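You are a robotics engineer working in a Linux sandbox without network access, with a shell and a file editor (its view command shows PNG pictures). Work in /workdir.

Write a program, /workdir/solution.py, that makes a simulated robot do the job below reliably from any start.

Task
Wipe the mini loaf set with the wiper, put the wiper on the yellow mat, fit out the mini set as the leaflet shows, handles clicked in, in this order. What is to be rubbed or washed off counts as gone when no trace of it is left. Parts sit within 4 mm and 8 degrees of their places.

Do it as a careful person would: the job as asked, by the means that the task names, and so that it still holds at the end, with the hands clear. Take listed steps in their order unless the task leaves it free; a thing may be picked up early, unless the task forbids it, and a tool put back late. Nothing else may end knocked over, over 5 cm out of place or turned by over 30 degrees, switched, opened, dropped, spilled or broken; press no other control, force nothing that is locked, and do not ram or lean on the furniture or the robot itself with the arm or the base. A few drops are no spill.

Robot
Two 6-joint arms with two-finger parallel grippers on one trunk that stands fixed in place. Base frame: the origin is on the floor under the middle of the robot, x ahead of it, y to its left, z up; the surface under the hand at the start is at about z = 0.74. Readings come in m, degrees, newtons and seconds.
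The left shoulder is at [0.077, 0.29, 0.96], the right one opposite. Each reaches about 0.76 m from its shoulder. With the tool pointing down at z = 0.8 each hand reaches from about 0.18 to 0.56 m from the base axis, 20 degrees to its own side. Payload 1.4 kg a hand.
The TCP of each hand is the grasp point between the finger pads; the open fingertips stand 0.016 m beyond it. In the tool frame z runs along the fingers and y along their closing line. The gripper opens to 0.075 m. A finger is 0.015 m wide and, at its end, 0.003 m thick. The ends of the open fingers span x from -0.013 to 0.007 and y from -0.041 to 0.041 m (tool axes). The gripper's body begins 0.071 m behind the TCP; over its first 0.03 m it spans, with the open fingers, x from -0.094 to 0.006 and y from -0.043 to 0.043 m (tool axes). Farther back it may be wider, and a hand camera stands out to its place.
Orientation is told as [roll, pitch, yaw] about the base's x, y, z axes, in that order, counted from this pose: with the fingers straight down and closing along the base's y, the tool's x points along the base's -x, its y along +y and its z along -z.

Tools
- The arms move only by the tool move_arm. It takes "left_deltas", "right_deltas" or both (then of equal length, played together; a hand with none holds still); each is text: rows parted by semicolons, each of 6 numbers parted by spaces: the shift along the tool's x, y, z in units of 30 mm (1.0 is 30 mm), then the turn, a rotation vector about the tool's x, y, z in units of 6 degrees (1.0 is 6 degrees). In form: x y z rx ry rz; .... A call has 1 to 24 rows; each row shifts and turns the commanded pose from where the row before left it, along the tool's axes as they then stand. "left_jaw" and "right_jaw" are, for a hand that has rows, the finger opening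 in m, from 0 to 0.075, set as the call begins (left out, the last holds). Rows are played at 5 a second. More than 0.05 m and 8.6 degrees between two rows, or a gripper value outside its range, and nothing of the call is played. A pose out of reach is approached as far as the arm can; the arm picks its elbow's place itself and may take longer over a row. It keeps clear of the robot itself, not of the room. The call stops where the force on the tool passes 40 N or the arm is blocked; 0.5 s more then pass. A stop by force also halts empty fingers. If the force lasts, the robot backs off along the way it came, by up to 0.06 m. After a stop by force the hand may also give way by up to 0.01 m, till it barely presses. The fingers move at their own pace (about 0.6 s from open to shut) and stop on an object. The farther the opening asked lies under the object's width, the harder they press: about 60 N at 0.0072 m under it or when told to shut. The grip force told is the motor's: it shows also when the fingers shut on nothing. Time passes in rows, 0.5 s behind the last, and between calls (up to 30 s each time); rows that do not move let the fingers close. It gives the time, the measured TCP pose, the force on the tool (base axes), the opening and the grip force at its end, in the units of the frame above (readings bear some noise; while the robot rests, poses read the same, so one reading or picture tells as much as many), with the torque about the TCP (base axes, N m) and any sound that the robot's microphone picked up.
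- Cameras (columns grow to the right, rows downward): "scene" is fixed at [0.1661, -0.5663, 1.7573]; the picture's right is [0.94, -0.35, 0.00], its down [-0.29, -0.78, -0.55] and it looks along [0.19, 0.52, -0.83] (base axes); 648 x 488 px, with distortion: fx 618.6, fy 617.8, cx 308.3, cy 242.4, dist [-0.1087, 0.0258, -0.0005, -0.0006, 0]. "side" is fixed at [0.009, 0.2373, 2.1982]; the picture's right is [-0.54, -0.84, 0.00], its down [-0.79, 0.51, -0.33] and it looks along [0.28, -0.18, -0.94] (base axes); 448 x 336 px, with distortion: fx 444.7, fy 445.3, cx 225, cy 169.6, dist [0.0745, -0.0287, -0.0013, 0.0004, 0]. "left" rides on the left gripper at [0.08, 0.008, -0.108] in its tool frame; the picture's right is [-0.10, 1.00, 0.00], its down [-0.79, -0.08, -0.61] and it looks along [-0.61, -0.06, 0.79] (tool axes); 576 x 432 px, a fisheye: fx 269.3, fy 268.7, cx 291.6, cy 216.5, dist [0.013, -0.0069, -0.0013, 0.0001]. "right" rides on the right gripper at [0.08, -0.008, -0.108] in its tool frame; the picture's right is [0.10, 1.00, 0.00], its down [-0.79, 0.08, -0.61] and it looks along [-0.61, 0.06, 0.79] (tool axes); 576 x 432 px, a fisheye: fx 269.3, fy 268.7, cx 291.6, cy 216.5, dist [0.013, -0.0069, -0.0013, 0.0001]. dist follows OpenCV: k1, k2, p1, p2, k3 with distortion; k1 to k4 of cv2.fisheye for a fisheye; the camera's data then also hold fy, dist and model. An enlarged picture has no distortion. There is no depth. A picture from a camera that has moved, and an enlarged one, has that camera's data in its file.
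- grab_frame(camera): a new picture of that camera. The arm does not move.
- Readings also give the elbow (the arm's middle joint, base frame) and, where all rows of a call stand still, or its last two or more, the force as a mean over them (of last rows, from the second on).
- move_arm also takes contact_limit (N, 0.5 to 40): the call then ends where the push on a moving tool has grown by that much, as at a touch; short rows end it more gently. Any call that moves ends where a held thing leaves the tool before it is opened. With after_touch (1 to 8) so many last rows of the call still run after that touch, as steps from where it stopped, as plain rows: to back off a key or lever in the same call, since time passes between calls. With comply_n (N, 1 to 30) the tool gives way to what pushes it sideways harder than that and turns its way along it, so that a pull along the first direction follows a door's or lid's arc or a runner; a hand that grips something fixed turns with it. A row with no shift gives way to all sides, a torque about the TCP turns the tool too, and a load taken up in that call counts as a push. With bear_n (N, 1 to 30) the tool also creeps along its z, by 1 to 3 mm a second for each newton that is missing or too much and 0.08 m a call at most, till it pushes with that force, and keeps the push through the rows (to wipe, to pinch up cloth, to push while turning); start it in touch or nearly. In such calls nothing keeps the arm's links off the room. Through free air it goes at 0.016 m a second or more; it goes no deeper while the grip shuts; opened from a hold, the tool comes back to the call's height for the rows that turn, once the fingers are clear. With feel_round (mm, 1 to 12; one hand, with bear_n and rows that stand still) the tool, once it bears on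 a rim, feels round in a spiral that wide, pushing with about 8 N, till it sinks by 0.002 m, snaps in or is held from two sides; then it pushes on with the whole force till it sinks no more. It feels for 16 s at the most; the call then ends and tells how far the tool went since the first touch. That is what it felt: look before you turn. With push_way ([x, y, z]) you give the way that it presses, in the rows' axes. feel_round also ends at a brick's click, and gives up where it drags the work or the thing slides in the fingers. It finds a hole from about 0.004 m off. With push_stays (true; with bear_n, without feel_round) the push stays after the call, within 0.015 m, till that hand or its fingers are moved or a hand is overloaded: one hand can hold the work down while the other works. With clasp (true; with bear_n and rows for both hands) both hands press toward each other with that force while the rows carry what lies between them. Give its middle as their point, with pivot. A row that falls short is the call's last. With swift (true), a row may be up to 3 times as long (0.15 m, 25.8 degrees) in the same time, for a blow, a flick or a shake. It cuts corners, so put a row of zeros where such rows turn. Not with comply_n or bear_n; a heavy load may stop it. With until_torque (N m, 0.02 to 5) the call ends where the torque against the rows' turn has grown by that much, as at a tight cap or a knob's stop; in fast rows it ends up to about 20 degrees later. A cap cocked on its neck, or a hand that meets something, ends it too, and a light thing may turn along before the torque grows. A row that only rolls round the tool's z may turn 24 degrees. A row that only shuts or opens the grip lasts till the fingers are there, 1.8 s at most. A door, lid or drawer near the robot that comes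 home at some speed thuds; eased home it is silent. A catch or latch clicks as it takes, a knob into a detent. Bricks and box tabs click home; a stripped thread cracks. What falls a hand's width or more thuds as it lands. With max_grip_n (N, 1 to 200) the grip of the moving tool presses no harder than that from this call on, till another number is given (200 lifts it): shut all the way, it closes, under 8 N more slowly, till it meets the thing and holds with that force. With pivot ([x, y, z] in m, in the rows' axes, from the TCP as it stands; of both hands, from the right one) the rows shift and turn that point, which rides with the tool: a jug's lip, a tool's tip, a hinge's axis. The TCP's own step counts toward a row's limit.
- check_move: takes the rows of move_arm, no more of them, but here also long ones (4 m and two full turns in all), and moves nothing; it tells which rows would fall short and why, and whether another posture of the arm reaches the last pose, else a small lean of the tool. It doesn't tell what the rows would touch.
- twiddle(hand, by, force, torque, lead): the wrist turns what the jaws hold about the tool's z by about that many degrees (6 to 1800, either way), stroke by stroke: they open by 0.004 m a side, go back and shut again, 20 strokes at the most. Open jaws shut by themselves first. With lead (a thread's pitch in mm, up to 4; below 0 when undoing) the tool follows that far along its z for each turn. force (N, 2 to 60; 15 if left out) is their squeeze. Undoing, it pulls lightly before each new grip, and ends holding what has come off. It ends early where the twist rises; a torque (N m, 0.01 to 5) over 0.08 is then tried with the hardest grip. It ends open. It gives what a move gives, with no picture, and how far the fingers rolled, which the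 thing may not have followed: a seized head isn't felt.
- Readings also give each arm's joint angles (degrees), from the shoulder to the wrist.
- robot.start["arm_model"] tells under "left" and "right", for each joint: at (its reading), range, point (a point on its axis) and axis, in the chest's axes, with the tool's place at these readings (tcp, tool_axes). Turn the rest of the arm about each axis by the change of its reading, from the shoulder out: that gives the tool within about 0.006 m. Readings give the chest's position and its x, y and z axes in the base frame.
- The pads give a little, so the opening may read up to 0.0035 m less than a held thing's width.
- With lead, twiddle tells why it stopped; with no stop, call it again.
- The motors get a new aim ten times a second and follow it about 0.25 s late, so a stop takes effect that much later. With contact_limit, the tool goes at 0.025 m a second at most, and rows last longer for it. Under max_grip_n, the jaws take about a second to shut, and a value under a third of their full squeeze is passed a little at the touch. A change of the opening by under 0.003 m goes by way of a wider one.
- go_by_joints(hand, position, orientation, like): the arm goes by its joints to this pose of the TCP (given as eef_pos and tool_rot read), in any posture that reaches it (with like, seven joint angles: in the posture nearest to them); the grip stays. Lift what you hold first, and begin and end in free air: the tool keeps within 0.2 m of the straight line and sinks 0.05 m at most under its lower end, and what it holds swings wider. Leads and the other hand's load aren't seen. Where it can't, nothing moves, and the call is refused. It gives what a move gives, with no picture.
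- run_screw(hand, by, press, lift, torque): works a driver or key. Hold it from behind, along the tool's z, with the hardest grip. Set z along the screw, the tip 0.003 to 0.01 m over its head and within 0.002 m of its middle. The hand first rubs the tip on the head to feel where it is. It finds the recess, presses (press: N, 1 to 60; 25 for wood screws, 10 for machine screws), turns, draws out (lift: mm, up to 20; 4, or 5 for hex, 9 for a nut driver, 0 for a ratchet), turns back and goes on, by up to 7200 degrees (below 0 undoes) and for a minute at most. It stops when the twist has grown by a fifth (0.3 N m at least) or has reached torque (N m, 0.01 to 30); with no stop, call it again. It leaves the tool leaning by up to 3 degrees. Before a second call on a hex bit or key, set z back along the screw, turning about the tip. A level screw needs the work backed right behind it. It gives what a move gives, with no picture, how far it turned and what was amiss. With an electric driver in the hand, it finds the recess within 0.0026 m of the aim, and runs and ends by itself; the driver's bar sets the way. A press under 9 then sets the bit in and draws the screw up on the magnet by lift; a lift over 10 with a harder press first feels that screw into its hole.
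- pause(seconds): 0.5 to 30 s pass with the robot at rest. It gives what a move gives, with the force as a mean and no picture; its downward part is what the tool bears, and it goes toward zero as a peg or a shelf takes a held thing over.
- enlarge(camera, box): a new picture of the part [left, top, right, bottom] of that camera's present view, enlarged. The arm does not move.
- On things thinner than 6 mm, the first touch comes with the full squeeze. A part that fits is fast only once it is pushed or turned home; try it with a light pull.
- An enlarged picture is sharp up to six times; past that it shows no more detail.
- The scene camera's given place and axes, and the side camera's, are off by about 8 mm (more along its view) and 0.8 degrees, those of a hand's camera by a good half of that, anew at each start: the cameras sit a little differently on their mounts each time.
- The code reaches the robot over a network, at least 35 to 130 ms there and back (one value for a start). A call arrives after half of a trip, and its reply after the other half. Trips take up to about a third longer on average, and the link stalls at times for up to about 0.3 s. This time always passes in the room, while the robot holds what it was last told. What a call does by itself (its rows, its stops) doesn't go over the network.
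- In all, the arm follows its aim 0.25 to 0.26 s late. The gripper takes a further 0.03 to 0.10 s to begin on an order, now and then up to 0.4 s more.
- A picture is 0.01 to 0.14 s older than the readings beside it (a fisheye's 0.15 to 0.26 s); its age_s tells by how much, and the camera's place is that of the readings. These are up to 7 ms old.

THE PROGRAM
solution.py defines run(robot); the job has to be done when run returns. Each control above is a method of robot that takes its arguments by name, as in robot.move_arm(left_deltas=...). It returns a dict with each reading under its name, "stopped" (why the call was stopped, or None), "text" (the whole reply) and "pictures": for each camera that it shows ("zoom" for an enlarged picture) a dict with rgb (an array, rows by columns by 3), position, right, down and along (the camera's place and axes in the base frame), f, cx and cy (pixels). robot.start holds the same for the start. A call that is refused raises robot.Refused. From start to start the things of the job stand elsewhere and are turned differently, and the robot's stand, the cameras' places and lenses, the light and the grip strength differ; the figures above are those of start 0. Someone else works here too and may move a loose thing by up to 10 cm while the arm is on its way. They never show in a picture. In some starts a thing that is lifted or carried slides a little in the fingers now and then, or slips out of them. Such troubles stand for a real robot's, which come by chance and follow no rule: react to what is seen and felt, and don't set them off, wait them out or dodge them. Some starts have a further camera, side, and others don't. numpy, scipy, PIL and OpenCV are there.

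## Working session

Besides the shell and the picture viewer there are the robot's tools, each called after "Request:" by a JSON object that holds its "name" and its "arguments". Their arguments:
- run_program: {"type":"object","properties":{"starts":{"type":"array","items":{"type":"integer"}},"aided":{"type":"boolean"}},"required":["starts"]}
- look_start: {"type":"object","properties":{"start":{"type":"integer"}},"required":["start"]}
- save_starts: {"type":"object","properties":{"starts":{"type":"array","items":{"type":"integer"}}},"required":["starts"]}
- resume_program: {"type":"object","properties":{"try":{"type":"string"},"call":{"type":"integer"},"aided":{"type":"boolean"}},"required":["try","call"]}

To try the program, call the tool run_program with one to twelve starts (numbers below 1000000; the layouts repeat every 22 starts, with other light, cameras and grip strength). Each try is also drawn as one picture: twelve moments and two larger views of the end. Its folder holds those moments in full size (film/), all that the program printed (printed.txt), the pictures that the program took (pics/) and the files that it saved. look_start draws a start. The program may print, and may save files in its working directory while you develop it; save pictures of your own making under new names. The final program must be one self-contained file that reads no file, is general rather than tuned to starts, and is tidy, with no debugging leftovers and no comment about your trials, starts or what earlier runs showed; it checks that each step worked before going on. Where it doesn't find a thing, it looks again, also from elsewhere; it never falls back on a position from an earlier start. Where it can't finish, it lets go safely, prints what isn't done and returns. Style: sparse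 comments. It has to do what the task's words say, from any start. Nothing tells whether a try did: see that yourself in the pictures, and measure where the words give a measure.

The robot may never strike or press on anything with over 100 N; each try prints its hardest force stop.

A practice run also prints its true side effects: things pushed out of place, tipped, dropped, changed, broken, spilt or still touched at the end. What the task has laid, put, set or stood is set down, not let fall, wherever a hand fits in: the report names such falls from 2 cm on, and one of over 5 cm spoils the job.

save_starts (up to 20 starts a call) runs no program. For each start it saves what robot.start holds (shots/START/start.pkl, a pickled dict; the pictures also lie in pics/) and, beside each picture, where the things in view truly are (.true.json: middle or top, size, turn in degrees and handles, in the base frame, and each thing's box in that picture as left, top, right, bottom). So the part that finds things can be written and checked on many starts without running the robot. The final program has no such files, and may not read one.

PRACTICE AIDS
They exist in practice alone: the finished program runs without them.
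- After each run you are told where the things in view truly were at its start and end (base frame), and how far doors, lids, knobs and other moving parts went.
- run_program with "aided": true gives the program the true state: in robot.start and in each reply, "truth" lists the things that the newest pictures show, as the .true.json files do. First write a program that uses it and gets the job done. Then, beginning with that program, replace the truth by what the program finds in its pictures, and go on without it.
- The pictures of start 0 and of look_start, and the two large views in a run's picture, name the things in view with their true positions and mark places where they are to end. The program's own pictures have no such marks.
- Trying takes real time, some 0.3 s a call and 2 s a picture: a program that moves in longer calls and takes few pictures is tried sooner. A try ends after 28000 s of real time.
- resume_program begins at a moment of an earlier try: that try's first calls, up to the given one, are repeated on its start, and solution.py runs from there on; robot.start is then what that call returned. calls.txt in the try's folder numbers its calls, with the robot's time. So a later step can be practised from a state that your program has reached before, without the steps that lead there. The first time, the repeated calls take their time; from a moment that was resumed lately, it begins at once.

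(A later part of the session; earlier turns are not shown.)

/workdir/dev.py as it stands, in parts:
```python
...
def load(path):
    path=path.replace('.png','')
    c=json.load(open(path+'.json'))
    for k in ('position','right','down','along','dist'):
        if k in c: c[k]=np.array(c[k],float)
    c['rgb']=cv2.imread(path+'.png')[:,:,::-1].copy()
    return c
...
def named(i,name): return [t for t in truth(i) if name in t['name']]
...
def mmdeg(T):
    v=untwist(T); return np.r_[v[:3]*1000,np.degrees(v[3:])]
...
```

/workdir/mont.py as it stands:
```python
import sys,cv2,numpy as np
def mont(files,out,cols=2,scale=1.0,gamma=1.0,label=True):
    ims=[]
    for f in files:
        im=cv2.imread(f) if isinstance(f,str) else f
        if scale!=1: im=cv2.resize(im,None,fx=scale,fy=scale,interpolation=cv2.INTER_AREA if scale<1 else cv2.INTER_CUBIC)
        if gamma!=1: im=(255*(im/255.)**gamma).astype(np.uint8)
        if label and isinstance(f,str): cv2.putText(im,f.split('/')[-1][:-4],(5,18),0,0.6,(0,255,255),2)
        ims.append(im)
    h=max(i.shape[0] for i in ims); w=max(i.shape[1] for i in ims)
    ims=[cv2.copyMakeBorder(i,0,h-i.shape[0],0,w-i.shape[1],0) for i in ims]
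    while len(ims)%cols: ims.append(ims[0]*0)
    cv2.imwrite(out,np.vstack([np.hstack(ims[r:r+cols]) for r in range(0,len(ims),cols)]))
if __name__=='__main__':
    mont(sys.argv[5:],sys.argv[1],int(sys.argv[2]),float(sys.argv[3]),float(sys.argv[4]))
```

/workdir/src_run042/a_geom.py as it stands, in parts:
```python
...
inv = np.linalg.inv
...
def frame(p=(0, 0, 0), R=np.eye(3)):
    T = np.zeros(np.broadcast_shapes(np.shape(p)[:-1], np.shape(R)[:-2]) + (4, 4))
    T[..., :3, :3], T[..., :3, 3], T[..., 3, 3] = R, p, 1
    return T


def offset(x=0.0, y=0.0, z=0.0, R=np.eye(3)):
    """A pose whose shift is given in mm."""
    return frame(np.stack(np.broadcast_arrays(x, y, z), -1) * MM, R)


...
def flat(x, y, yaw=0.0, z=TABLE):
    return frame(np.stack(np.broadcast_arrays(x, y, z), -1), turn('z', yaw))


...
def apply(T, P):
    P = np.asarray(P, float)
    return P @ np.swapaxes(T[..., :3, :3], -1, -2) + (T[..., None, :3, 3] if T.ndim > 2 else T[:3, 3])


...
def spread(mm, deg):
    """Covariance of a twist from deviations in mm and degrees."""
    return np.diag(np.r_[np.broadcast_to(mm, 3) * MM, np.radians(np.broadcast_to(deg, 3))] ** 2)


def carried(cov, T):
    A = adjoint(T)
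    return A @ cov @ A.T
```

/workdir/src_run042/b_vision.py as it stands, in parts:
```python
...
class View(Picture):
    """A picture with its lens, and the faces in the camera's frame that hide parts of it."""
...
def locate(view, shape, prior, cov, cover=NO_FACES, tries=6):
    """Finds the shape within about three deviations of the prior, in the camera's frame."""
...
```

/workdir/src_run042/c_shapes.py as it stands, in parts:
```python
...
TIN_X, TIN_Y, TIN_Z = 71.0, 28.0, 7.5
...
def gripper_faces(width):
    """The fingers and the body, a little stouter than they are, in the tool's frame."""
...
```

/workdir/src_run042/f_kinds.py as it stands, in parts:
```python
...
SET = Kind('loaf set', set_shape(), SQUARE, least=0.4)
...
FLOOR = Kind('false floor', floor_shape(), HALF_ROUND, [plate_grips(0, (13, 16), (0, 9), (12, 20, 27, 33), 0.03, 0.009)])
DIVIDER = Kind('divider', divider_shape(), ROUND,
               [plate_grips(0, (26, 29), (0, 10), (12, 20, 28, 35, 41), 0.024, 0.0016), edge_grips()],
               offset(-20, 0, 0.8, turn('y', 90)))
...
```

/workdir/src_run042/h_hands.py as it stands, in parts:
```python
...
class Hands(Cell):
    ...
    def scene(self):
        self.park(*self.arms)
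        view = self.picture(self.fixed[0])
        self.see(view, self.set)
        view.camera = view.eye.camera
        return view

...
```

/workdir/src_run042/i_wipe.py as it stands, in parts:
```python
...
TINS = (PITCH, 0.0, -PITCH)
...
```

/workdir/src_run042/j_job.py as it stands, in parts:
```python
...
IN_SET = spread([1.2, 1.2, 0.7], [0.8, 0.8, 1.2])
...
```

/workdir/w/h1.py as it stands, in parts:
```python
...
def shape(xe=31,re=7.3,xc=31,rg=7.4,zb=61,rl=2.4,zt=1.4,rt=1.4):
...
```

View /workdir/tmp/a.png

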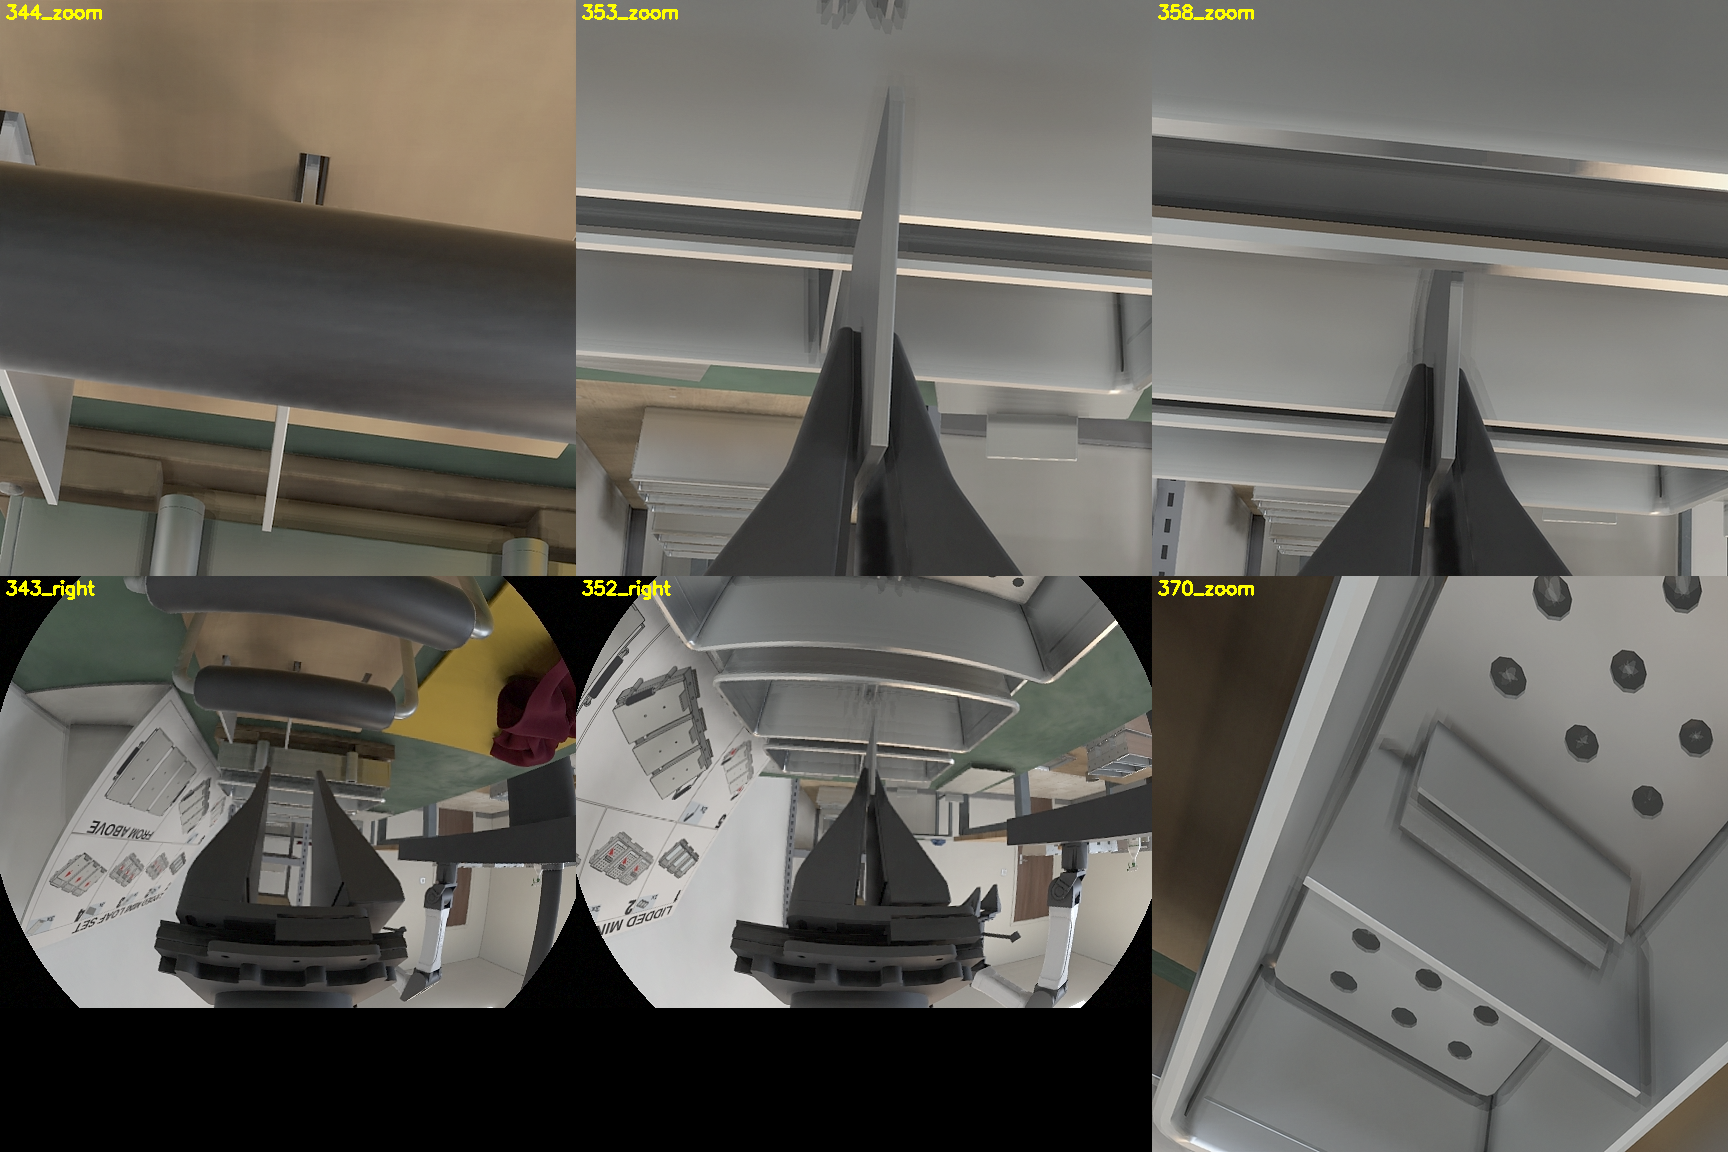

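View /workdir/tmp/b.png

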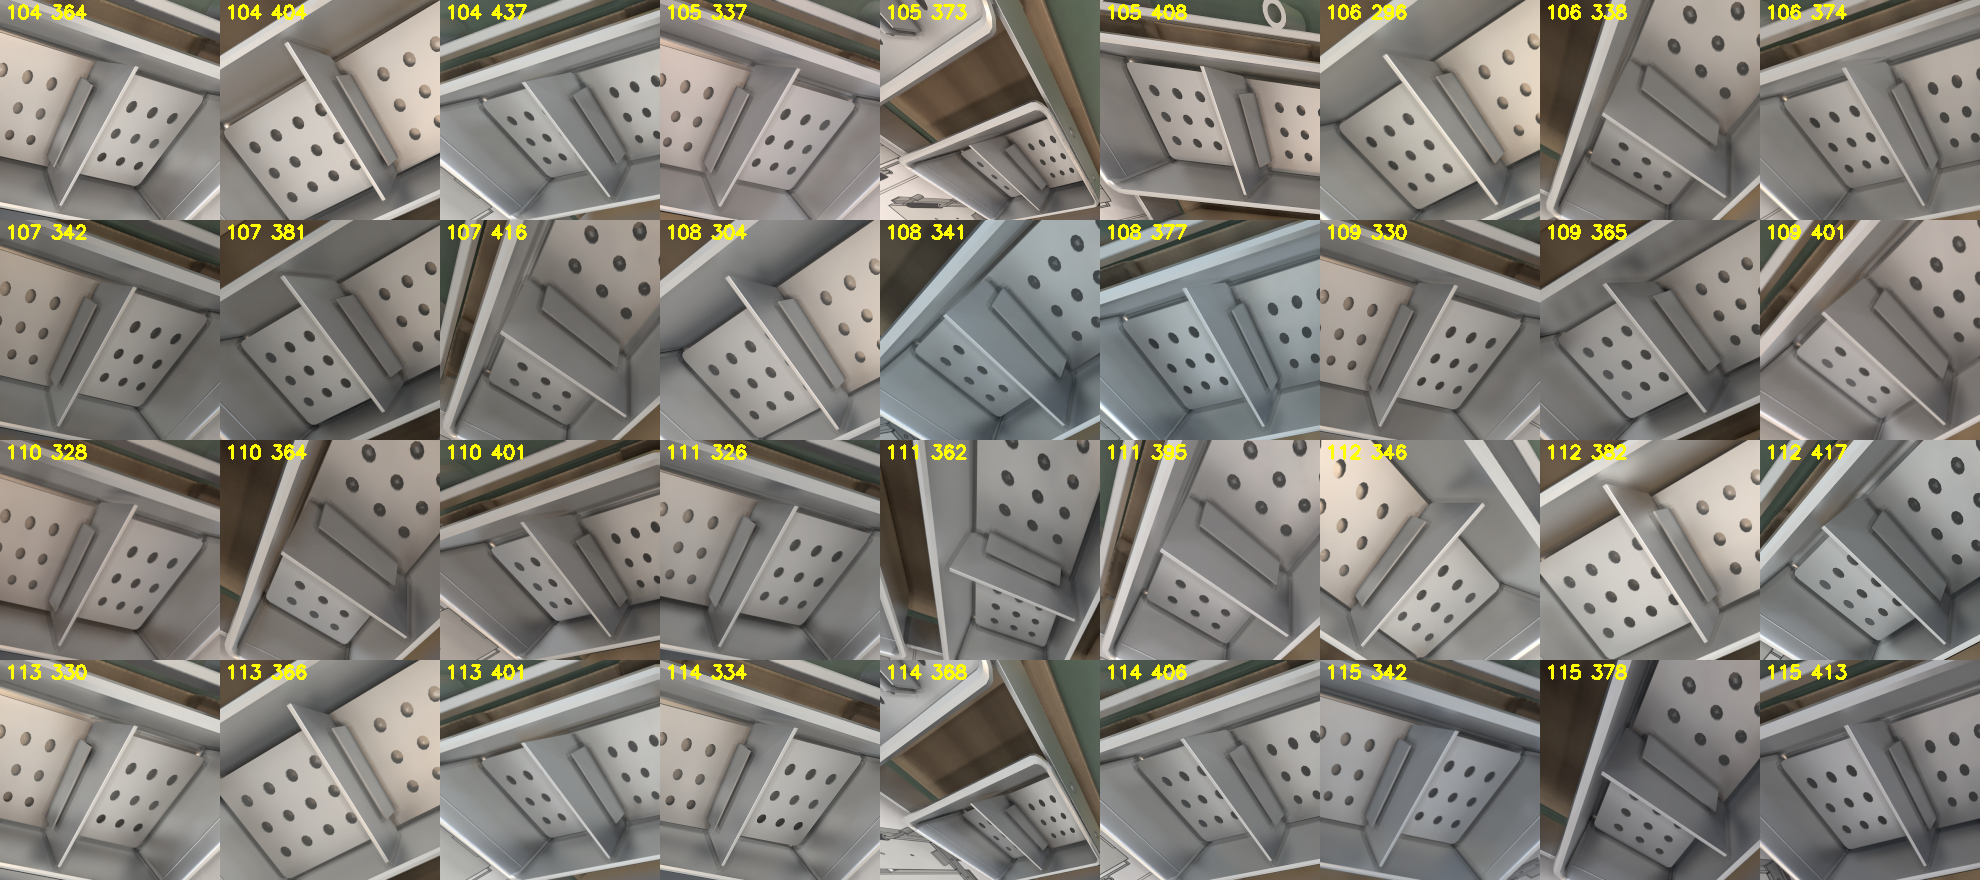

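View /workdir/tmp/c.png

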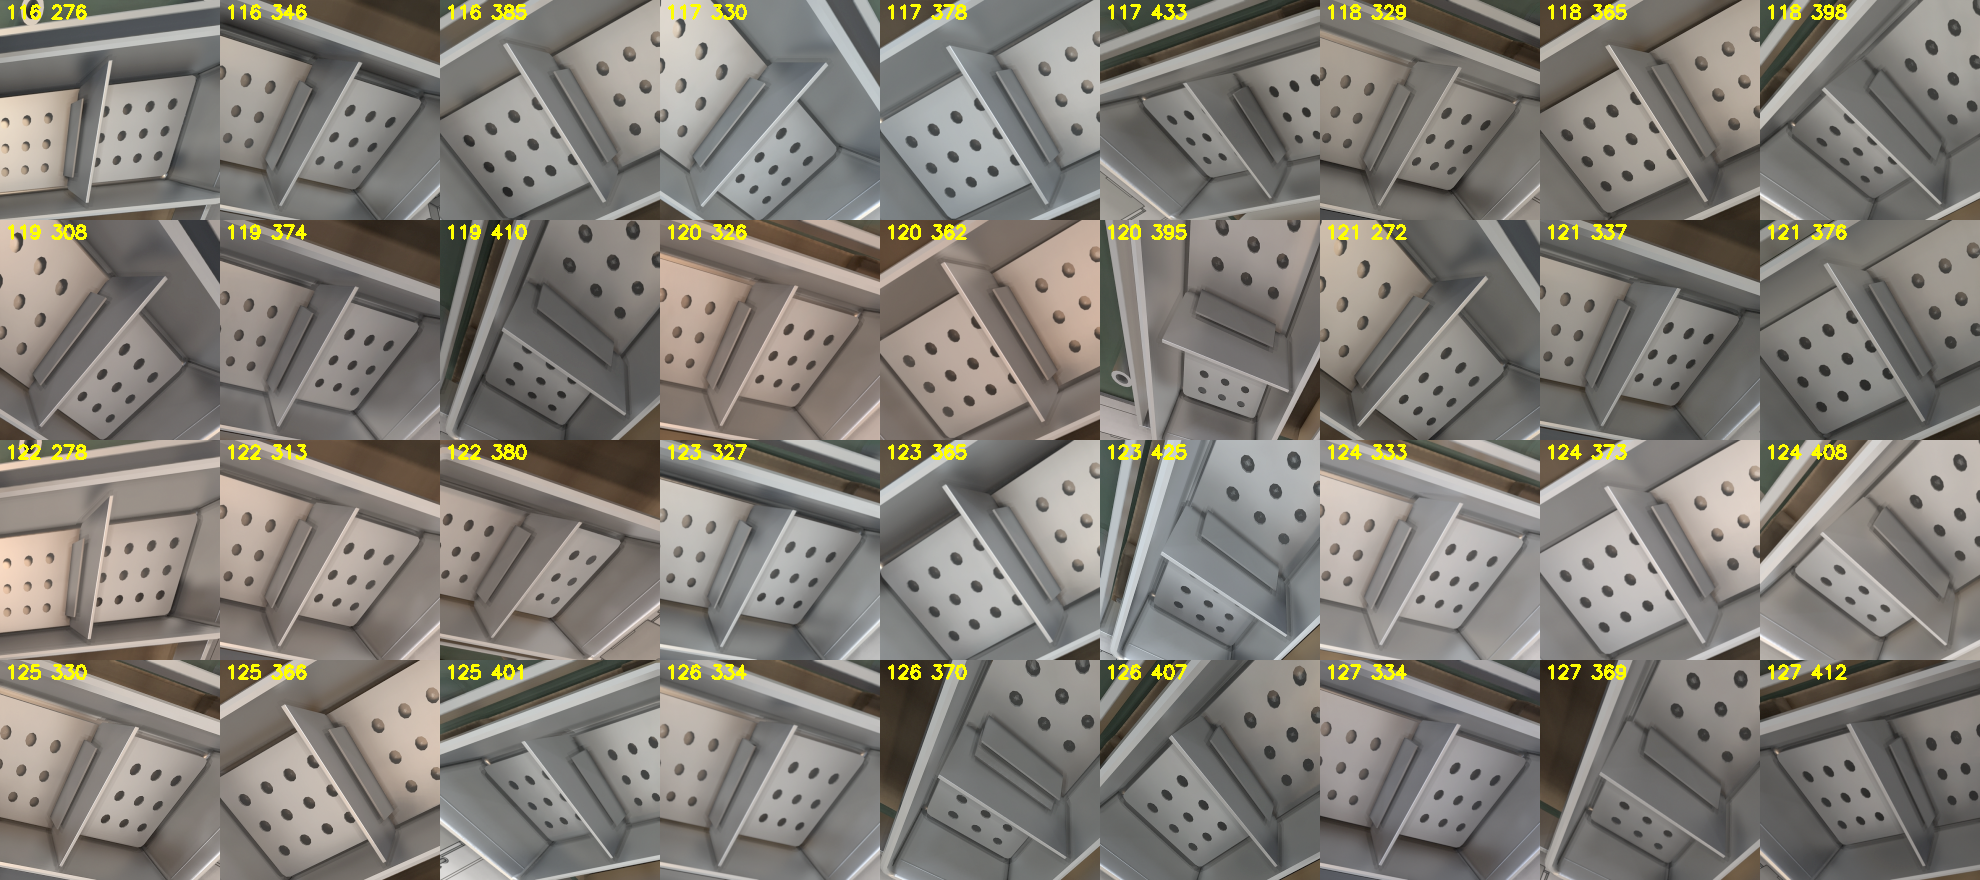

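```bash
cd /workdir; cat py w/common.py w/tins.py w/wide.py; sed -n 260,285p src/b_vision.py; sed -n 1,40p src/c_shapes.py; grep -n "def spread" -A8 src/a_geom.py; grep -n "def carried" -A8 src/a_geom.py; grep -n "def gap" -A5 src/a_geom.py;  grep -n "def flat" -A5 src/a_geom.py; grep -n "def upright" -A6 src/a_geom.py; ls shots | tr '\n' ' '; ./py -c "
import json,glob
print([t for t in json.load(open(glob.glob('/workdir/shots/16/pics/*scene.true.json')[0])) if 'set' in str(t)][:1])"
```

```text
#!/bin/bash
cd /workdir; PYTHONPATH=/workdir:$PYTHONPATH exec python3 "$@"


def from_truth(cell, truth):
    cell.set = None; cell.floors, cell.lids, cell.dividers, cell.handles = [], [], [], []
    for t in sorted(truth, key=lambda t: tuple(t.get('centre', t.get('top'))[::1])):
        if t['name'] == 'mini loaf set':
            cell.set = cell.put(Thing('set', set_shape()), flat(*t['centre'][:2]), spread([5, 5, 0.1], [0.02, 0.02, 0.3]))
        for key, group, shape, z in (('false floor', cell.floors, floor_shape, TABLE), ('sliding lid', cell.lids, lid_shape, TABLE), ('divider', cell.dividers, divider_shape, 0.744), ('carrying handle', cell.handles, handle_shape, 0.744)):
            if key in t['name']:
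                group.append(cell.put(Thing(key.split()[-1] + str(len(group)), shape()), flat(*t['centre'][:2], t['yaw'] + 90, z), spread([3, 3, 0.3], [0.1, 0.1, 2] if z == TABLE else [3, 3, 2])))
        if t['name'] == 'wiper':
            cell.cloth = np.array(t['centre'])
        if t['name'] == 'yellow mat':
            cell.mat = np.array(t['top'])
    cell.floors.sort(key=lambda f: f.place[1, 3])
    x, y = cell.set.place[:2, 3]
    cell.rack = cell.put(Thing('rack', rack_shape()), flat(x + 0.02, y - 0.234), spread([3, 3, 0.2], [0.05, 0.05, 1]))


def park(arm):
    arm.swing_to(tool([0.25, 0.42 * arm.side, 1.0], 30 * arm.side, 0))


def joints_to(arm, goal):
    A = arm.aim(goal)
    reply = arm.robot.go_by_joints(hand=arm.name, position=[float(v) for v in A[:3, 3]],
                                   orientation=[float(v) for v in Rotation.from_matrix(A[:3, :3] @ DOWN).as_euler('xyz', degrees=True)])
    arm.note(reply); arm.command = A; arm.rested = False
    note('by joints', mmdeg(inv(goal) @ arm.pose))


def grasp(p, yaw, lean, roll=0):
    return tool(np.array(p) * MM, yaw, lean, roll) @ frame([0, 0, -0.016])


def calibrate(cell, arm):
    s, sy = arm.side, cell.set.place[1, 3]
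    cell.see_fingers(cell.picture(arm))
    for i, (x, y, z, yaw, lean) in enumerate([(0.40, 0.08, 0.92, -20, 10), (0.48, 0.04, 0.88, -80, 25)]):
        arm.swing_to(tool([x, sy * 0.5 + s * y, z], s * yaw, lean), jaw=0.03 if i % 2 else 0.075)
        v = cell.picture(arm)
        cell.see_fingers(v)
        cell.see(v, cell.set)
        for f in cell.floors:
            cell.see(v, f)


def corners(thing):
    return apply(thing.pose, thing.shape.P)


def near(arm, goal, tol=1.0, tries=4):
    for i in range(tries):
        e = untwist(inv(arm.pose) @ goal)
        note('   near', mmdeg(inv(goal) @ arm.pose))
        if norm(e[:3]) < tol * MM and norm(e[3:]) < np.radians(0.6):
            return
        arm.play([arm.command @ twist(e)])
    note('   near', mmdeg(inv(goal) @ arm.pose))


def pick(cell, arm, thing, G, opening, hover=0.05, lift=0.08):
    note('slack', joint_angles(arm.side, arm.aim(thing.pose @ G))[1], joint_angles(arm.side, arm.aim(raised(thing.pose @ G, hover)))[1])
    arm.swing_to(raised(thing.pose @ G, hover), jaw=opening)
    v = cell.picture(arm)
    cell.see(v, cell.set); cell.see(v, thing)
    cell.see(cell.picture(arm, corners(thing)), thing)
    arm.line(thing.pose @ G, step=10)
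    near(arm, thing.pose @ G)
    before = thing.pose
    arm.play([arm.command] * 2, jaw=0)
    note('shut', arm.width, arm.grip, mmdeg(inv(before @ G) @ arm.pose))
    cell.put(thing, inv(arm.pose) @ before, spread(1.5, 2), arm)
    arm.line(raised(arm.pose, lift), step=12)
    cell.see(cell.picture(arm), thing)
    cell.see(cell.picture(arm, corners(thing)), thing)
    note('in hand', mmdeg(G @ thing.place), arm.width, arm.grip)


def release(cell, arm, thing, opening, lift=0.06):
    cell.put(thing, thing.pose, spread(1.5, 1.5))
    arm.play([arm.command] * 2, jaw=opening)
    arm.line(raised(arm.pose, lift), step=12)
    v = cell.picture(arm)
    cell.see(v, cell.set)
    cell.see(cell.picture(arm, corners(thing)), thing)
    note('rests at', thing.name, mmdeg(inv(cell.set.pose) @ thing.pose))
import glob,sys,cv2,os
from mont import mont
ims=[]
for d in sorted(glob.glob('/workdir/runs/%03d_start*'%int(sys.argv[1])),key=lambda d:int(d.split('start')[1])):
    fs=sorted(glob.glob(d+'/pics/*.png'),key=lambda f:int(os.path.basename(f).split('_')[0]))
    last=max(i for i in range(1,len(fs)-3) if 'scene' in fs[i] and 'scene' in fs[i-1] and int(os.path.basename(fs[i]).split('_')[0])<300)
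    for f in fs[last+1:]:
        if 'scene' in f: break
        if 'zoom' in f:
            im=cv2.resize(cv2.imread(f),(310,310),interpolation=cv2.INTER_AREA)
            cv2.putText(im,d.split('start')[1]+' '+os.path.basename(f)[:3],(5,18),0,0.6,(0,255,255),2); ims.append(im)
print(len(ims))
mont(ims[:18],'/workdir/tmp/a.png',6); mont(ims[18:],'/workdir/tmp/b.png',6)
from dev import *
import re
WIDE=spread([10,8,5],[2,3.5,2.5])
num=lambda f:int(os.path.basename(f).split('_')[0])
cases=[offset(12,0,7,turn('y',-6)),offset(-12,0,7,turn('y',6)),offset(0,14,7,turn('x',3.2)),offset(15,-15,14,turn('z',4)),offset(25,5,8,turn('z',-5)@turn('y',-7))]
for d in sorted(glob.glob('/workdir/runs/03[46]_start*'))[int(sys.argv[1])::2]:
    run,start=map(int,re.findall(r'(\d+)_start(\d+)',d)[0])
    fs=sorted(glob.glob(d+'/pics/*.png'),key=num)
    last=min(i for i in range(1,len(fs)-3) if 'scene' in fs[i] and 'scene' in fs[i-1] and num(fs[i])>60)
    hand=[f for f in fs[last:] if 'left' in f or 'right' in f]
    f=[f for f in hand if os.path.exists(f.replace('%03d_'%num(f),'%03d_'%(num(f)+1)).replace('left','zoom').replace('right','zoom'))][1]
    v=View(load(f)); t=named(start,'loaf set')[0]
    S=flat(*t['centre'][:2],t['yaw']+90)
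    s=1 if 'left' in f else -1
    axes = [[-0.0976 * s, 0.9952, 0], [-0.7867, -0.0772 * s, -0.6124], [-0.6095, -0.0597 * s, 0.7905]]
    mount = frame([0.08, 0.0078 * s, -0.1074], Rotation.from_matrix(np.transpose(axes)).as_matrix())
    v.cover=apply(inv(mount),gripper_faces(0.075))
    prior=inv(v.told)@S
    f0=locate(v,SET.shape,prior,carried(spread(10,3),inv(prior)),tries=12)
    f0=locate(v,SET.shape,f0.T,spread(3,1))
    home=f0.T
    row='%d %.2f n%d |'%(start,f0.score,f0.count)
    for C in [offset(1.5,-1.5,-1)]+cases:
        g=locate(v,SET.shape,home@inv(C),WIDE)
        e=mmdeg(inv(home)@g.T)
        row+=' %.2f (%.1f z%.1f %.1f)'%(g.score,norm(e[:2]),e[2],norm(e[3:]))
    print(row,flush=True)
            trial = Z[:, None] + rng.standard_normal((len(Z), 12, 6)) * np.minimum(0.6, jump / (sigma + 1e-9))
            v = worth(trial.reshape(-1, 6), r, 400).reshape(len(Z), -1)
            better = v.max(1) > value
            Z[better], value[better] = trial[better, v.argmax(1)[better]], v.max(1)[better]
        Z = best_apart(Z, value, keep, r + 0.5)
    fits = [refine(view, shape, prior @ twist(L @ z), prior, cov, cover) for z in Z]
    return max(fits, key=lambda f: f.score * min(1.0, f.count / seen.sum()) ** 0.3 - caution * f.off ** 2)


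def around(point, reach):
    return np.repeat(point[:2], 2) + np.array([-1, 1, -1, 1]) * reach


def level_grid(area, z, cell):
    X, Y = np.meshgrid(np.arange(area[0], area[1], cell), np.arange(area[2], area[3], cell))
    return np.dstack([X, Y, np.full_like(X, z)])


def sightings(view, camera, shape, rest, area, yaws, taken, keep):
    """Likely poses of a shape that lies as at rest, turned by one of the yaws, in the area and off the taken outlines."""
    P, D = apply(rest, shape.P), shape.D @ rest[:3, :3].T
    P += shape.radius[:, None] * unit(np.cross(D, [0, 0, 1]))
    level = np.abs(D[:, 2]) < 0.3
    crowd = (np.abs(P[:, None, 2] - P[level, 2]) < 2.5 * MM).sum(1) * level
    z = P[crowd.argmax(), 2]
    use = np.random.default_rng(0).permutation(np.flatnonzero(level & (np.abs(P[:, 2] - z) < 4 * MM)))[:90]


# ---------------------------------------------------------------- shapes (mm, z from the table or the thing's foot)

PITCH = 98.0
RIM_X, RIM_Y, RIM_Z, BEAD = 80.2, 37.3, 55.9, 2.3
TIN_X, TIN_Y, TIN_Z = 71.0, 28.0, 7.5
SOCKET_X, SOCKET_Y, SOCKET_Z, BAR_Z = 40.0, 151.9, 46.7, 60.6


def set_shape():
    s = Shape()
    bead = [(BEAD * np.cos(a), RIM_Z + BEAD * np.sin(a)) for a in np.radians(np.arange(-60, 300, 60))]
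    for y in (-PITCH, 0, PITCH):
        for out, z in bead[:5]:
            for k in (-1, 1):
                s.line((7 - RIM_X, y + k * (RIM_Y + out), z), (RIM_X - 7, y + k * (RIM_Y + out), z), 'rim', n=14)
                s.line((k * (RIM_X + out), y - RIM_Y + 7, z), (k * (RIM_X + out), y + RIM_Y - 7, z), 'rim', n=9)
        rings = [oblong(-RIM_X - out, RIM_X + out, y - RIM_Y - out, y + RIM_Y + out, z) for out, z in bead]
        for i in range(3):
            s.band(rings[i], rings[i + 3])
        bottom = oblong(-TIN_X, TIN_X, y - TIN_Y, y + TIN_Y, TIN_Z)
        s.band(bottom, rings[5])
        s.face(*bottom)
        for k in (-1, 1):
            s.solid(-RIM_X, RIM_X, 0, k * 3.5, 0, 51, offset(0, y + k * TIN_Y, TIN_Z, turn('x', -k * 8)))
            s.solid(0, k * 3.5, -RIM_Y, RIM_Y, 0, 51, offset(k * TIN_X, y, TIN_Z, turn('y', k * 8)))
    s.solid(-96, 90, -157, 157, 0, TIN_Z)
    s.solid(-96, -80, -157, 157, 0, 22)
    # the leaflet leans back from just behind the set
    s.solid(0, 350, -215, 215, -30, 0, offset(96, 0, 0, turn('y', -52)))
    for k in (-1, 1):
        for x, y, z in ((80.3, 147, SOCKET_Z), (77.8, 144.5, SOCKET_Z), (80.3, 147, 22)):
            s.line((k * x, -147, z), (k * x, 147, z), 'strap', n=36)
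            s.line((-78, k * y, z), (78, k * y, z), 'strap', n=20)
        s.solid(-80.3, 80.3, k * 140, k * 147, 0, SOCKET_Z)
        for x in (-SOCKET_X, SOCKET_X):
            y = k * SOCKET_Y
            s.ring((x, y, SOCKET_Z), 5.1, 'socket', 12)
            s.ring((x, y, SOCKET_Z), 3.0, 'socket', 8)
117:def spread(mm, deg):
118-    """Covariance of a twist from deviations in mm and degrees."""
119-    return np.diag(np.r_[np.broadcast_to(mm, 3) * MM, np.radians(np.broadcast_to(deg, 3))] ** 2)
120-
121-
122-def carried(cov, T):
123-    A = adjoint(T)
124-    return A @ cov @ A.T
122:def carried(cov, T):
123-    A = adjoint(T)
124-    return A @ cov @ A.T
106:def gap(A, B):
107-    """Distance in mm and angle in degrees between two poses."""
108-    v = untwist(inv(A) @ B)
109-    return norm(v[:3]) / MM, np.degrees(norm(v[3:]))
110-
111-
48:def flat(x, y, yaw=0.0, z=TABLE):
49-    return frame(np.stack(np.broadcast_arrays(x, y, z), -1), turn('z', yaw))
50-
51-
52-def tool(p, yaw=0.0, lean=0.0):
53-    """Tool pose; with lean above 0 the fingers point away from the hand's camera."""
81:def upright(T):
82-    return flat(*T[:2, 3], yaw_of(T), T[2, 3])
83-
84-
85-def tilt_of(T):
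86-    return np.degrees(np.arccos(np.clip(T[2, 2], -1, 1)))
87-
0 1 10 11 12 13 14 15 16 17 18 19 2 20 21 3 4 5 6 7 8 9 []
```

```bash
cd /workdir; cat dev.py; cat > w/dv1.py <<'E'
from dev import *
import re
num=lambda f:int(os.path.basename(f).split('_')[0])
def cases(run):
    for d in sorted(glob.glob('/workdir/runs/%03d_start*'%run),key=lambda d:int(d.split('start')[1])):
        s=int(d.split('start')[1])
        fs=sorted(glob.glob(d+'/pics/*.png'),key=num)
        sc=[i for i,f in enumerate(fs) if 'scene' in f]
        ks=[k for k in range(3,len(sc)-1) if num(fs[sc[k]])>120 and num(fs[sc[k+1]])-num(fs[sc[k]])<26 and sum('zoom' in f for f in fs[sc[k]:sc[k+1]])>=3]
        if not ks: continue
        k=[q for q in ks if num(fs[sc[q]])<num(fs[sc[ks[0]]])+130][-1]+1
        while num(fs[sc[k+1]])-num(fs[sc[k]])<15: k+=1
        for j in (1,2,3,4,5,6):
            if k+j>=len(sc): continue
            i=[i for i,f in enumerate(fs[:sc[k+j]]) if 'zoom' in f][-1]
            yield s,(j-1)%3,j>3,fs[i-1],fs[i]
def prep(s,tin,fw,fz):
    w,z=View(load(fw)),View(load(fz)); t=named(s,'loaf set')[0]
    S=flat(*t['centre'][:2],t['yaw']+90)
    side=1 if 'left' in fw else -1
    axes = [[-0.0976 * side, 0.9952, 0], [-0.7867, -0.0772 * side, -0.6124], [-0.6095, -0.0597 * side, 0.7905]]
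    mount = frame([0.08, 0.0078 * side, -0.1074], Rotation.from_matrix(np.transpose(axes)).as_matrix())
    w.cover=z.cover=apply(inv(mount),gripper_faces(0.075))
    prior=inv(w.told)@S
    f0=locate(w,SET.shape,prior,carried(spread(10,3),inv(prior)),tries=12)
    f0=locate(w,SET.shape,f0.T,spread(3,1))
    return w,z,f0
if __name__=='__main__':
    run=int(sys.argv[1]); out=[]
    for s,tin,has,fw,fz in cases(run):
        w,z,f0=prep(s,tin,fw,fz)
        F=f0.T@offset(0,TINS[tin],TIN_Z)
        cover=apply(f0.T,SET.shape.faces)
        if has: cover=np.r_[cover,apply(F@offset(z=6),DIVIDER.shape.faces)]
        a=locate(w,FLOOR.shape,F,IN_SET*2,cover)
        b=locate(z,FLOOR.shape,a.T,a.cov+spread(0.5,0.2),cover)
        print(s,tin,int(has),num(fz),'set %.2f floor %.2f %.2f n %d'%(f0.score,a.score,b.score,b.count),mmdeg(inv(F)@b.T).round(1),flush=True)
        out.append((s,tin,has,fw,fz,w.cover,f0.T,b.T))
    pickle.dump(out,open('/workdir/w/dv%d.pkl'%run,'wb'))
E
(OMP_NUM_THREADS=1 timeout 400 ./py w/dv1.py 42 > tmp/o42.txt 2>&1 &  OMP_NUM_THREADS=1 timeout 400 ./py w/dv1.py 43 > tmp/o43.txt 2>&1; wait); cat tmp/o43.txt | sort -k1,1n -k2,2n -k3,3n; tail -3 tmp/o42.txt
```

```text
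import os; os.environ['OFFLINE']='1'
import json,glob,cv2,numpy as np,pickle,sys,os,time
for _f in sorted(glob.glob('/workdir/src/[a-z]_*.py')): exec(compile(open(_f).read(),_f,'exec'))
from mont import mont
np.set_printoptions(precision=2,suppress=True,linewidth=170)
def load(path):
    path=path.replace('.png','')
    c=json.load(open(path+'.json'))
    for k in ('position','right','down','along','dist'):
        if k in c: c[k]=np.array(c[k],float)
    c['rgb']=cv2.imread(path+'.png')[:,:,::-1].copy()
    return c
def pic(run,n,start='*'):
    return load(glob.glob(f'/workdir/runs/{run:03d}_start{start}/pics/{n:03d}_*.png')[0])
def truth(i):
    th={}
    for f in glob.glob(f'/workdir/shots/{i%22}/pics/*.true.json'):
        for x in json.load(open(f))['things']:
            th[(x['name'],tuple(x.get('centre',x.get('top'))))]=x
    return [th[k] for k in sorted(th)]
def named(i,name): return [t for t in truth(i) if name in t['name']]
def overlay(view,items,scale=2,gamma=0.7,crop=None):
    im=cv2.resize(view.rgb[:,:,::-1],None,fx=scale,fy=scale,interpolation=cv2.INTER_CUBIC)
    im=(255*(im/255.)**gamma).astype(np.uint8)
    for it in items:
        shape,T,col=it[:3]
        uv,n,J,seen=view.samples(shape,T,it[3] if len(it)>3 else NO_FACES)
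        for p in ((uv[seen]+0.5)*scale-0.5): cv2.circle(im,(int(p[0]*8),int(p[1]*8)),8,col,-1,cv2.LINE_AA,3)
    if crop: im=im[crop[1]*scale:crop[3]*scale,crop[0]*scale:crop[2]*scale].copy()
    return im
def rect(v,origin,ax,ay,w,h,res=0.0002,grid=0.01,gamma=0.75):
    u=np.arange(-w/2,w/2,res); vv=np.arange(-h/2,h/2,res)
    P=np.array(origin)+u[None,:,None]*np.array(ax)-vv[:,None,None]*np.array(ay)
    uv=v.project(apply(inv(v.pose),P)).astype(np.float32)
    im=cv2.remap(v.rgb[:,:,::-1],uv[...,0],uv[...,1],cv2.INTER_CUBIC)
    im=(255*(im/255.)**gamma).astype(np.uint8)
    for k in range(-30,31):
        x=int(round((k*grid+w/2)/res)); y=int(round((-k*grid+h/2)/res))
        cv2.putText(im,str(round(k*grid*1000)),(x-5,12),0,0.4,(0,255,255)); cv2.putText(im,str(round(k*grid*1000)),(2,y+4),0,0.4,(0,255,255))
        for j in range(-30,31):
            cv2.circle(im,(x,int(round((-j*grid+h/2)/res))),1,(0,0,255),-1)
    return im
def mmdeg(T):
    v=untwist(T); return np.r_[v[:3]*1000,np.degrees(v[3:])]
def shot(run,start,call):
    d=f'/workdir/runs/{run:03d}_start{start}'
    calls=[l.split() for l in open(d+'/calls.txt')]
    k=sum(1 for c in calls[:call] if c[3] in('grab_frame','enlarge'))
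    f=[x for x in sorted(glob.glob(d+'/pics/*.png'),key=lambda x:int(os.path.basename(x).split('_')[0])) if not os.path.basename(x).startswith('000')]
    return View(load(f[k-1]))
116 0 0 181 set 0.47 floor 0.91 0.69 n 247 [-1.4  1.2  0.9 -0.5  0.2  0.2]
116 0 1 276 set 0.52 floor 0.81 0.57 n 175 [-1.3  1.8  1.6  0.7 -0.1 -0.2]
116 1 0 210 set 0.48 floor 0.90 0.75 n 252 [ 1.7 -1.  -0.8 -0.6 -0.2 -0.1]
116 1 1 346 set 0.51 floor 0.92 0.62 n 156 [ 1.5 -0.2  0.5 -0.2  0.1 -0. ]
116 2 0 243 set 0.53 floor 0.87 0.83 n 248 [-0.8 -1.2  1.2  0.6  0.4 -0.1]
116 2 1 385 set 0.53 floor 0.90 0.49 n 163 [ 1.5 -1.   0.4 -0.3  0.  -0.1]
117 0 0 203 set 0.53 floor 0.89 0.78 n 252 [-0.7 -0.2  0.6  0.3 -0.   0. ]
117 0 1 330 set 0.52 floor 0.90 0.53 n 153 [ 0.1 -0.2 -0.  -0.1  0.1  0.1]
117 1 0 233 set 0.51 floor 0.90 0.78 n 252 [-0.6 -0.5  0.5  0.1  0.2 -0. ]
117 1 1 378 set 0.53 floor 0.89 0.48 n 159 [-0.2  0.7  0.5  0.1  0.1  0.7]
117 2 0 263 set 0.53 floor 0.87 0.81 n 248 [-0.4 -0.5  1.2  0.6  0.4 -0.1]
117 2 1 433 set 0.52 floor 0.89 0.64 n 126 [-1.8  2.7 -1.3  0.  -0.1 -0.4]
118 0 0 201 set 0.54 floor 0.91 0.68 n 252 [-1.2 -1.6  0.5  0.2  0.1  0.2]
118 0 1 329 set 0.57 floor 0.90 0.62 n 154 [-0.4 -1.3  0.2 -0.3  0.   0. ]
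118 1 0 231 set 0.59 floor 0.93 0.69 n 238 [-0.9 -1.3  0.4 -0.   0.1 -0.1]
118 1 1 365 set 0.54 floor 0.91 0.53 n 150 [-1.5 -1.   1.7 -0.4  0.6 -0.4]
118 2 0 262 set 0.55 floor 0.82 0.81 n 248 [ 0.5  1.6  0.7  0.5  0.1 -0.2]
118 2 1 398 set 0.54 floor 0.91 0.56 n 149 [ 0.4  0.5  1.2 -0.1 -0.1 -0.6]
119 0 0 214 set 0.49 floor 0.87 0.68 n 248 [-1.6 -1.6  1.   0.2  0.5 -0.1]
119 0 1 308 set 0.48 floor 0.88 0.49 n 148 [-3.4 -1.2 -0.2  0.3 -1.7  0.3]
119 1 0 244 set 0.48 floor 0.91 0.73 n 252 [-1.5 -0.5  2.5  0.7  0.   0. ]
119 1 1 374 set 0.52 floor 0.92 0.51 n 156 [ 0.8 -1.4  0.2 -0.4 -0.  -0.4]
119 2 0 274 set 0.52 floor 0.90 0.80 n 248 [-1.7 -1.7  0.7 -0.1  0.  -0.2]
119 2 1 410 set 0.55 floor 0.90 0.59 n 146 [ 0.1 -1.5  0.8  0.1 -0.1  0.2]
120 0 0 198 set 0.47 floor 0.86 0.77 n 252 [ 0.4 -1.1  0.5  0.2 -0.2  0.1]
120 0 1 326 set 0.50 floor 0.85 0.58 n 157 [ 0.5 -0.5  0.4 -0.3  0.2 -0.9]
120 1 0 227 set 0.55 floor 0.83 0.85 n 250 [ 0.6 -1.   0.6 -0.1 -0.   0.1]
120 1 1 362 set 0.53 floor 0.85 0.46 n 168 [ 2.4 -1.3  0.3 -0.1  0.2  0.3]
120 2 0 257 set 0.53 floor 0.91 0.69 n 248 [-0.7 -0.2  1.   0.4  0.3 -0.4]
120 2 1 395 set 0.55 floor 0.92 0.61 n 131 [ 0.4  0.4  0.6 -0.1 -0.2 -0.3]
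121 0 0 178 set 0.53 floor 0.86 0.68 n 248 [-0.7 -0.4  3.   0.7  0.3 -0.1]
121 0 1 272 set 0.53 floor 0.90 0.51 n 154 [ 0.8 -0.9  0.3 -0.   0.1 -0.4]
121 1 0 206 set 0.49 floor 0.93 0.73 n 252 [-0.  -1.5  0.3 -0.1  0.2 -0.1]
121 1 1 337 set 0.55 floor 0.93 0.53 n 154 [-0.9 -0.8  0.3 -0.3  0.1  0.1]
121 2 0 237 set 0.63 floor 0.89 0.75 n 238 [-1.4 -1.2  0.6 -0.2  0.   0.2]
121 2 1 376 set 0.54 floor 0.92 0.44 n 153 [-1.1 -1.4  0.4 -0.3  0.  -0. ]
122 0 0 180 set 0.55 floor 0.83 0.70 n 248 [ 0.4 -0.4  2.2  0.4  0.5 -0.1]
122 0 1 278 set 0.53 floor 0.87 0.56 n 187 [-0.3 -0.2  2.4  0.7  0.2 -0.2]
122 1 0 211 set 0.50 floor 0.92 0.78 n 252 [ 0.2 -0.5 -0.9 -0.9 -0.5 -0. ]
122 1 1 313 set 0.53 floor 0.93 0.54 n 155 [ 0.  -0.1  0.1 -0.4 -0.1 -0. ]
122 2 0 241 set 0.58 floor 0.91 0.77 n 252 [-1.8 -0.4  1.   0.1  0.6 -0.2]
122 2 1 380 set 0.55 floor 0.94 0.62 n 136 [-2.2  0.1  1.5  0.1 -0.2  0.4]
123 0 0 199 set 0.49 floor 0.82 0.83 n 252 [-0.1  0.3  0.9 -0.   0.1 -0. ]
123 0 1 327 set 0.50 floor 0.85 0.64 n 158 [ 0.8  0.4  0.3 -0.3 -0.  -0. ]
123 1 0 228 set 0.47 floor 0.83 0.85 n 252 [ 0.8 -1.2 -0.5 -0.8 -0.3 -0.1]
123 1 1 365 set 0.53 floor 0.85 0.54 n 149 [-1.8 -0.1  1.3 -0.1  0.4  1.3]
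123 2 0 258 set 0.55 floor 0.89 0.68 n 248 [-1.2  1.8  0.8  0.6  0.2 -0.3]
123 2 1 425 set 0.57 floor 0.93 0.64 n 138 [ 0.6  1.1  1.   0.1  0.  -0.2]
124 0 0 202 set 0.47 floor 0.82 0.80 n 252 [-0.3 -0.8  0.7  0.3 -0.  -0. ]
124 0 1 333 set 0.51 floor 0.83 0.63 n 154 [ 0.3 -1.   0.3 -0.1 -0.1 -0.2]
124 1 0 233 set 0.53 floor 0.81 0.82 n 248 [-0.4 -1.3  1.4  0.   0.6  0.2]
124 1 1 373 set 0.51 floor 0.79 0.52 n 161 [ 2.  -1.3  1.  -0.3 -0.7 -0.1]
124 2 0 261 set 0.51 floor 0.81 0.88 n 252 [-0.6 -1.9  1.6  0.2  0.2 -0. ]
124 2 1 408 set 0.47 floor 0.82 0.61 n 137 [ 0.  -2.2  0.9  0.2 -0.1  0.2]
125 0 0 200 set 0.54 floor 0.91 0.68 n 252 [-0.7 -1.1 -0.8 -0.2 -0.2  0.2]
125 0 1 330 set 0.57 floor 0.90 0.63 n 157 [-0.6 -1.   0.8 -0.1  0.1  0.1]
125 1 0 230 set 0.55 floor 0.91 0.69 n 238 [-1.4 -1.1  0.1 -0.1 -0.2  0.3]
125 1 1 366 set 0.52 floor 0.91 0.58 n 168 [ 1.9 -0.3  2.6 -0.3  0.5  0.6]
125 2 0 260 set 0.52 floor 0.89 0.81 n 252 [ 0.1  0.4 -0.1  0.2 -0.1  0.1]
125 2 1 401 set 0.55 floor 0.93 0.59 n 137 [ 0.9  1.   0.1  0.3 -0.4  0. ]
126 0 0 204 set 0.47 floor 0.73 0.85 n 252 [ 0.5 -1.4  0.7 -0.1  0.1 -0.2]
126 0 1 334 set 0.49 floor 0.82 0.66 n 156 [ 0.  -1.   0.3 -0.2 -0.2 -0. ]
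126 1 0 236 set 0.50 floor 0.88 0.64 n 248 [ 1.2 -0.2  2.1  0.   0.7 -0.4]
126 1 1 370 set 0.50 floor 0.88 0.64 n 125 [-2.8 -0.7  1.5 -0.5  0.2 -0.1]
126 2 0 266 set 0.54 floor 0.93 0.69 n 252 [-1.5 -0.8 -0.3 -0.1  0.1 -0. ]
126 2 1 407 set 0.57 floor 0.92 0.54 n 158 [-0.1 -0.3 -0.2  0.1 -0.2 -0.2]
127 0 0 205 set 0.51 floor 0.87 0.80 n 252 [ 0.6  0.1  0.6 -0.   0.   0. ]
127 0 1 334 set 0.57 floor 0.93 0.58 n 160 [ 2.   0.1  0.1 -0.2 -0.2 -0.1]
127 1 0 237 set 0.52 floor 0.84 0.83 n 248 [-1.   0.4  1.2  0.1  0.5  0.2]
127 1 1 369 set 0.52 floor 0.87 0.64 n 135 [ 1.1  0.6  1.2 -0.   0.1  0.2]
127 2 0 267 set 0.50 floor 0.85 0.88 n 252 [-0.8 -0.4  0.9 -0.1  0.1 -0.1]
127 2 1 412 set 0.53 floor 0.89 0.59 n 153 [-1.7 -0.4  0.5  0.1  0.2  0.2]
115 0 1 342 set 0.52 floor 0.84 0.67 n 154 [-0.3  0.3  1.  -0.1  0.2 -0.1]
115 1 1 378 set 0.56 floor 0.88 0.63 n 145 [ 1.9 -0.3  1.   0.1 -0.   0.2]
115 2 1 413 set 0.52 floor 0.90 0.60 n 156 [1.9 0.6 0.2 0.3 0.  0.2]
```

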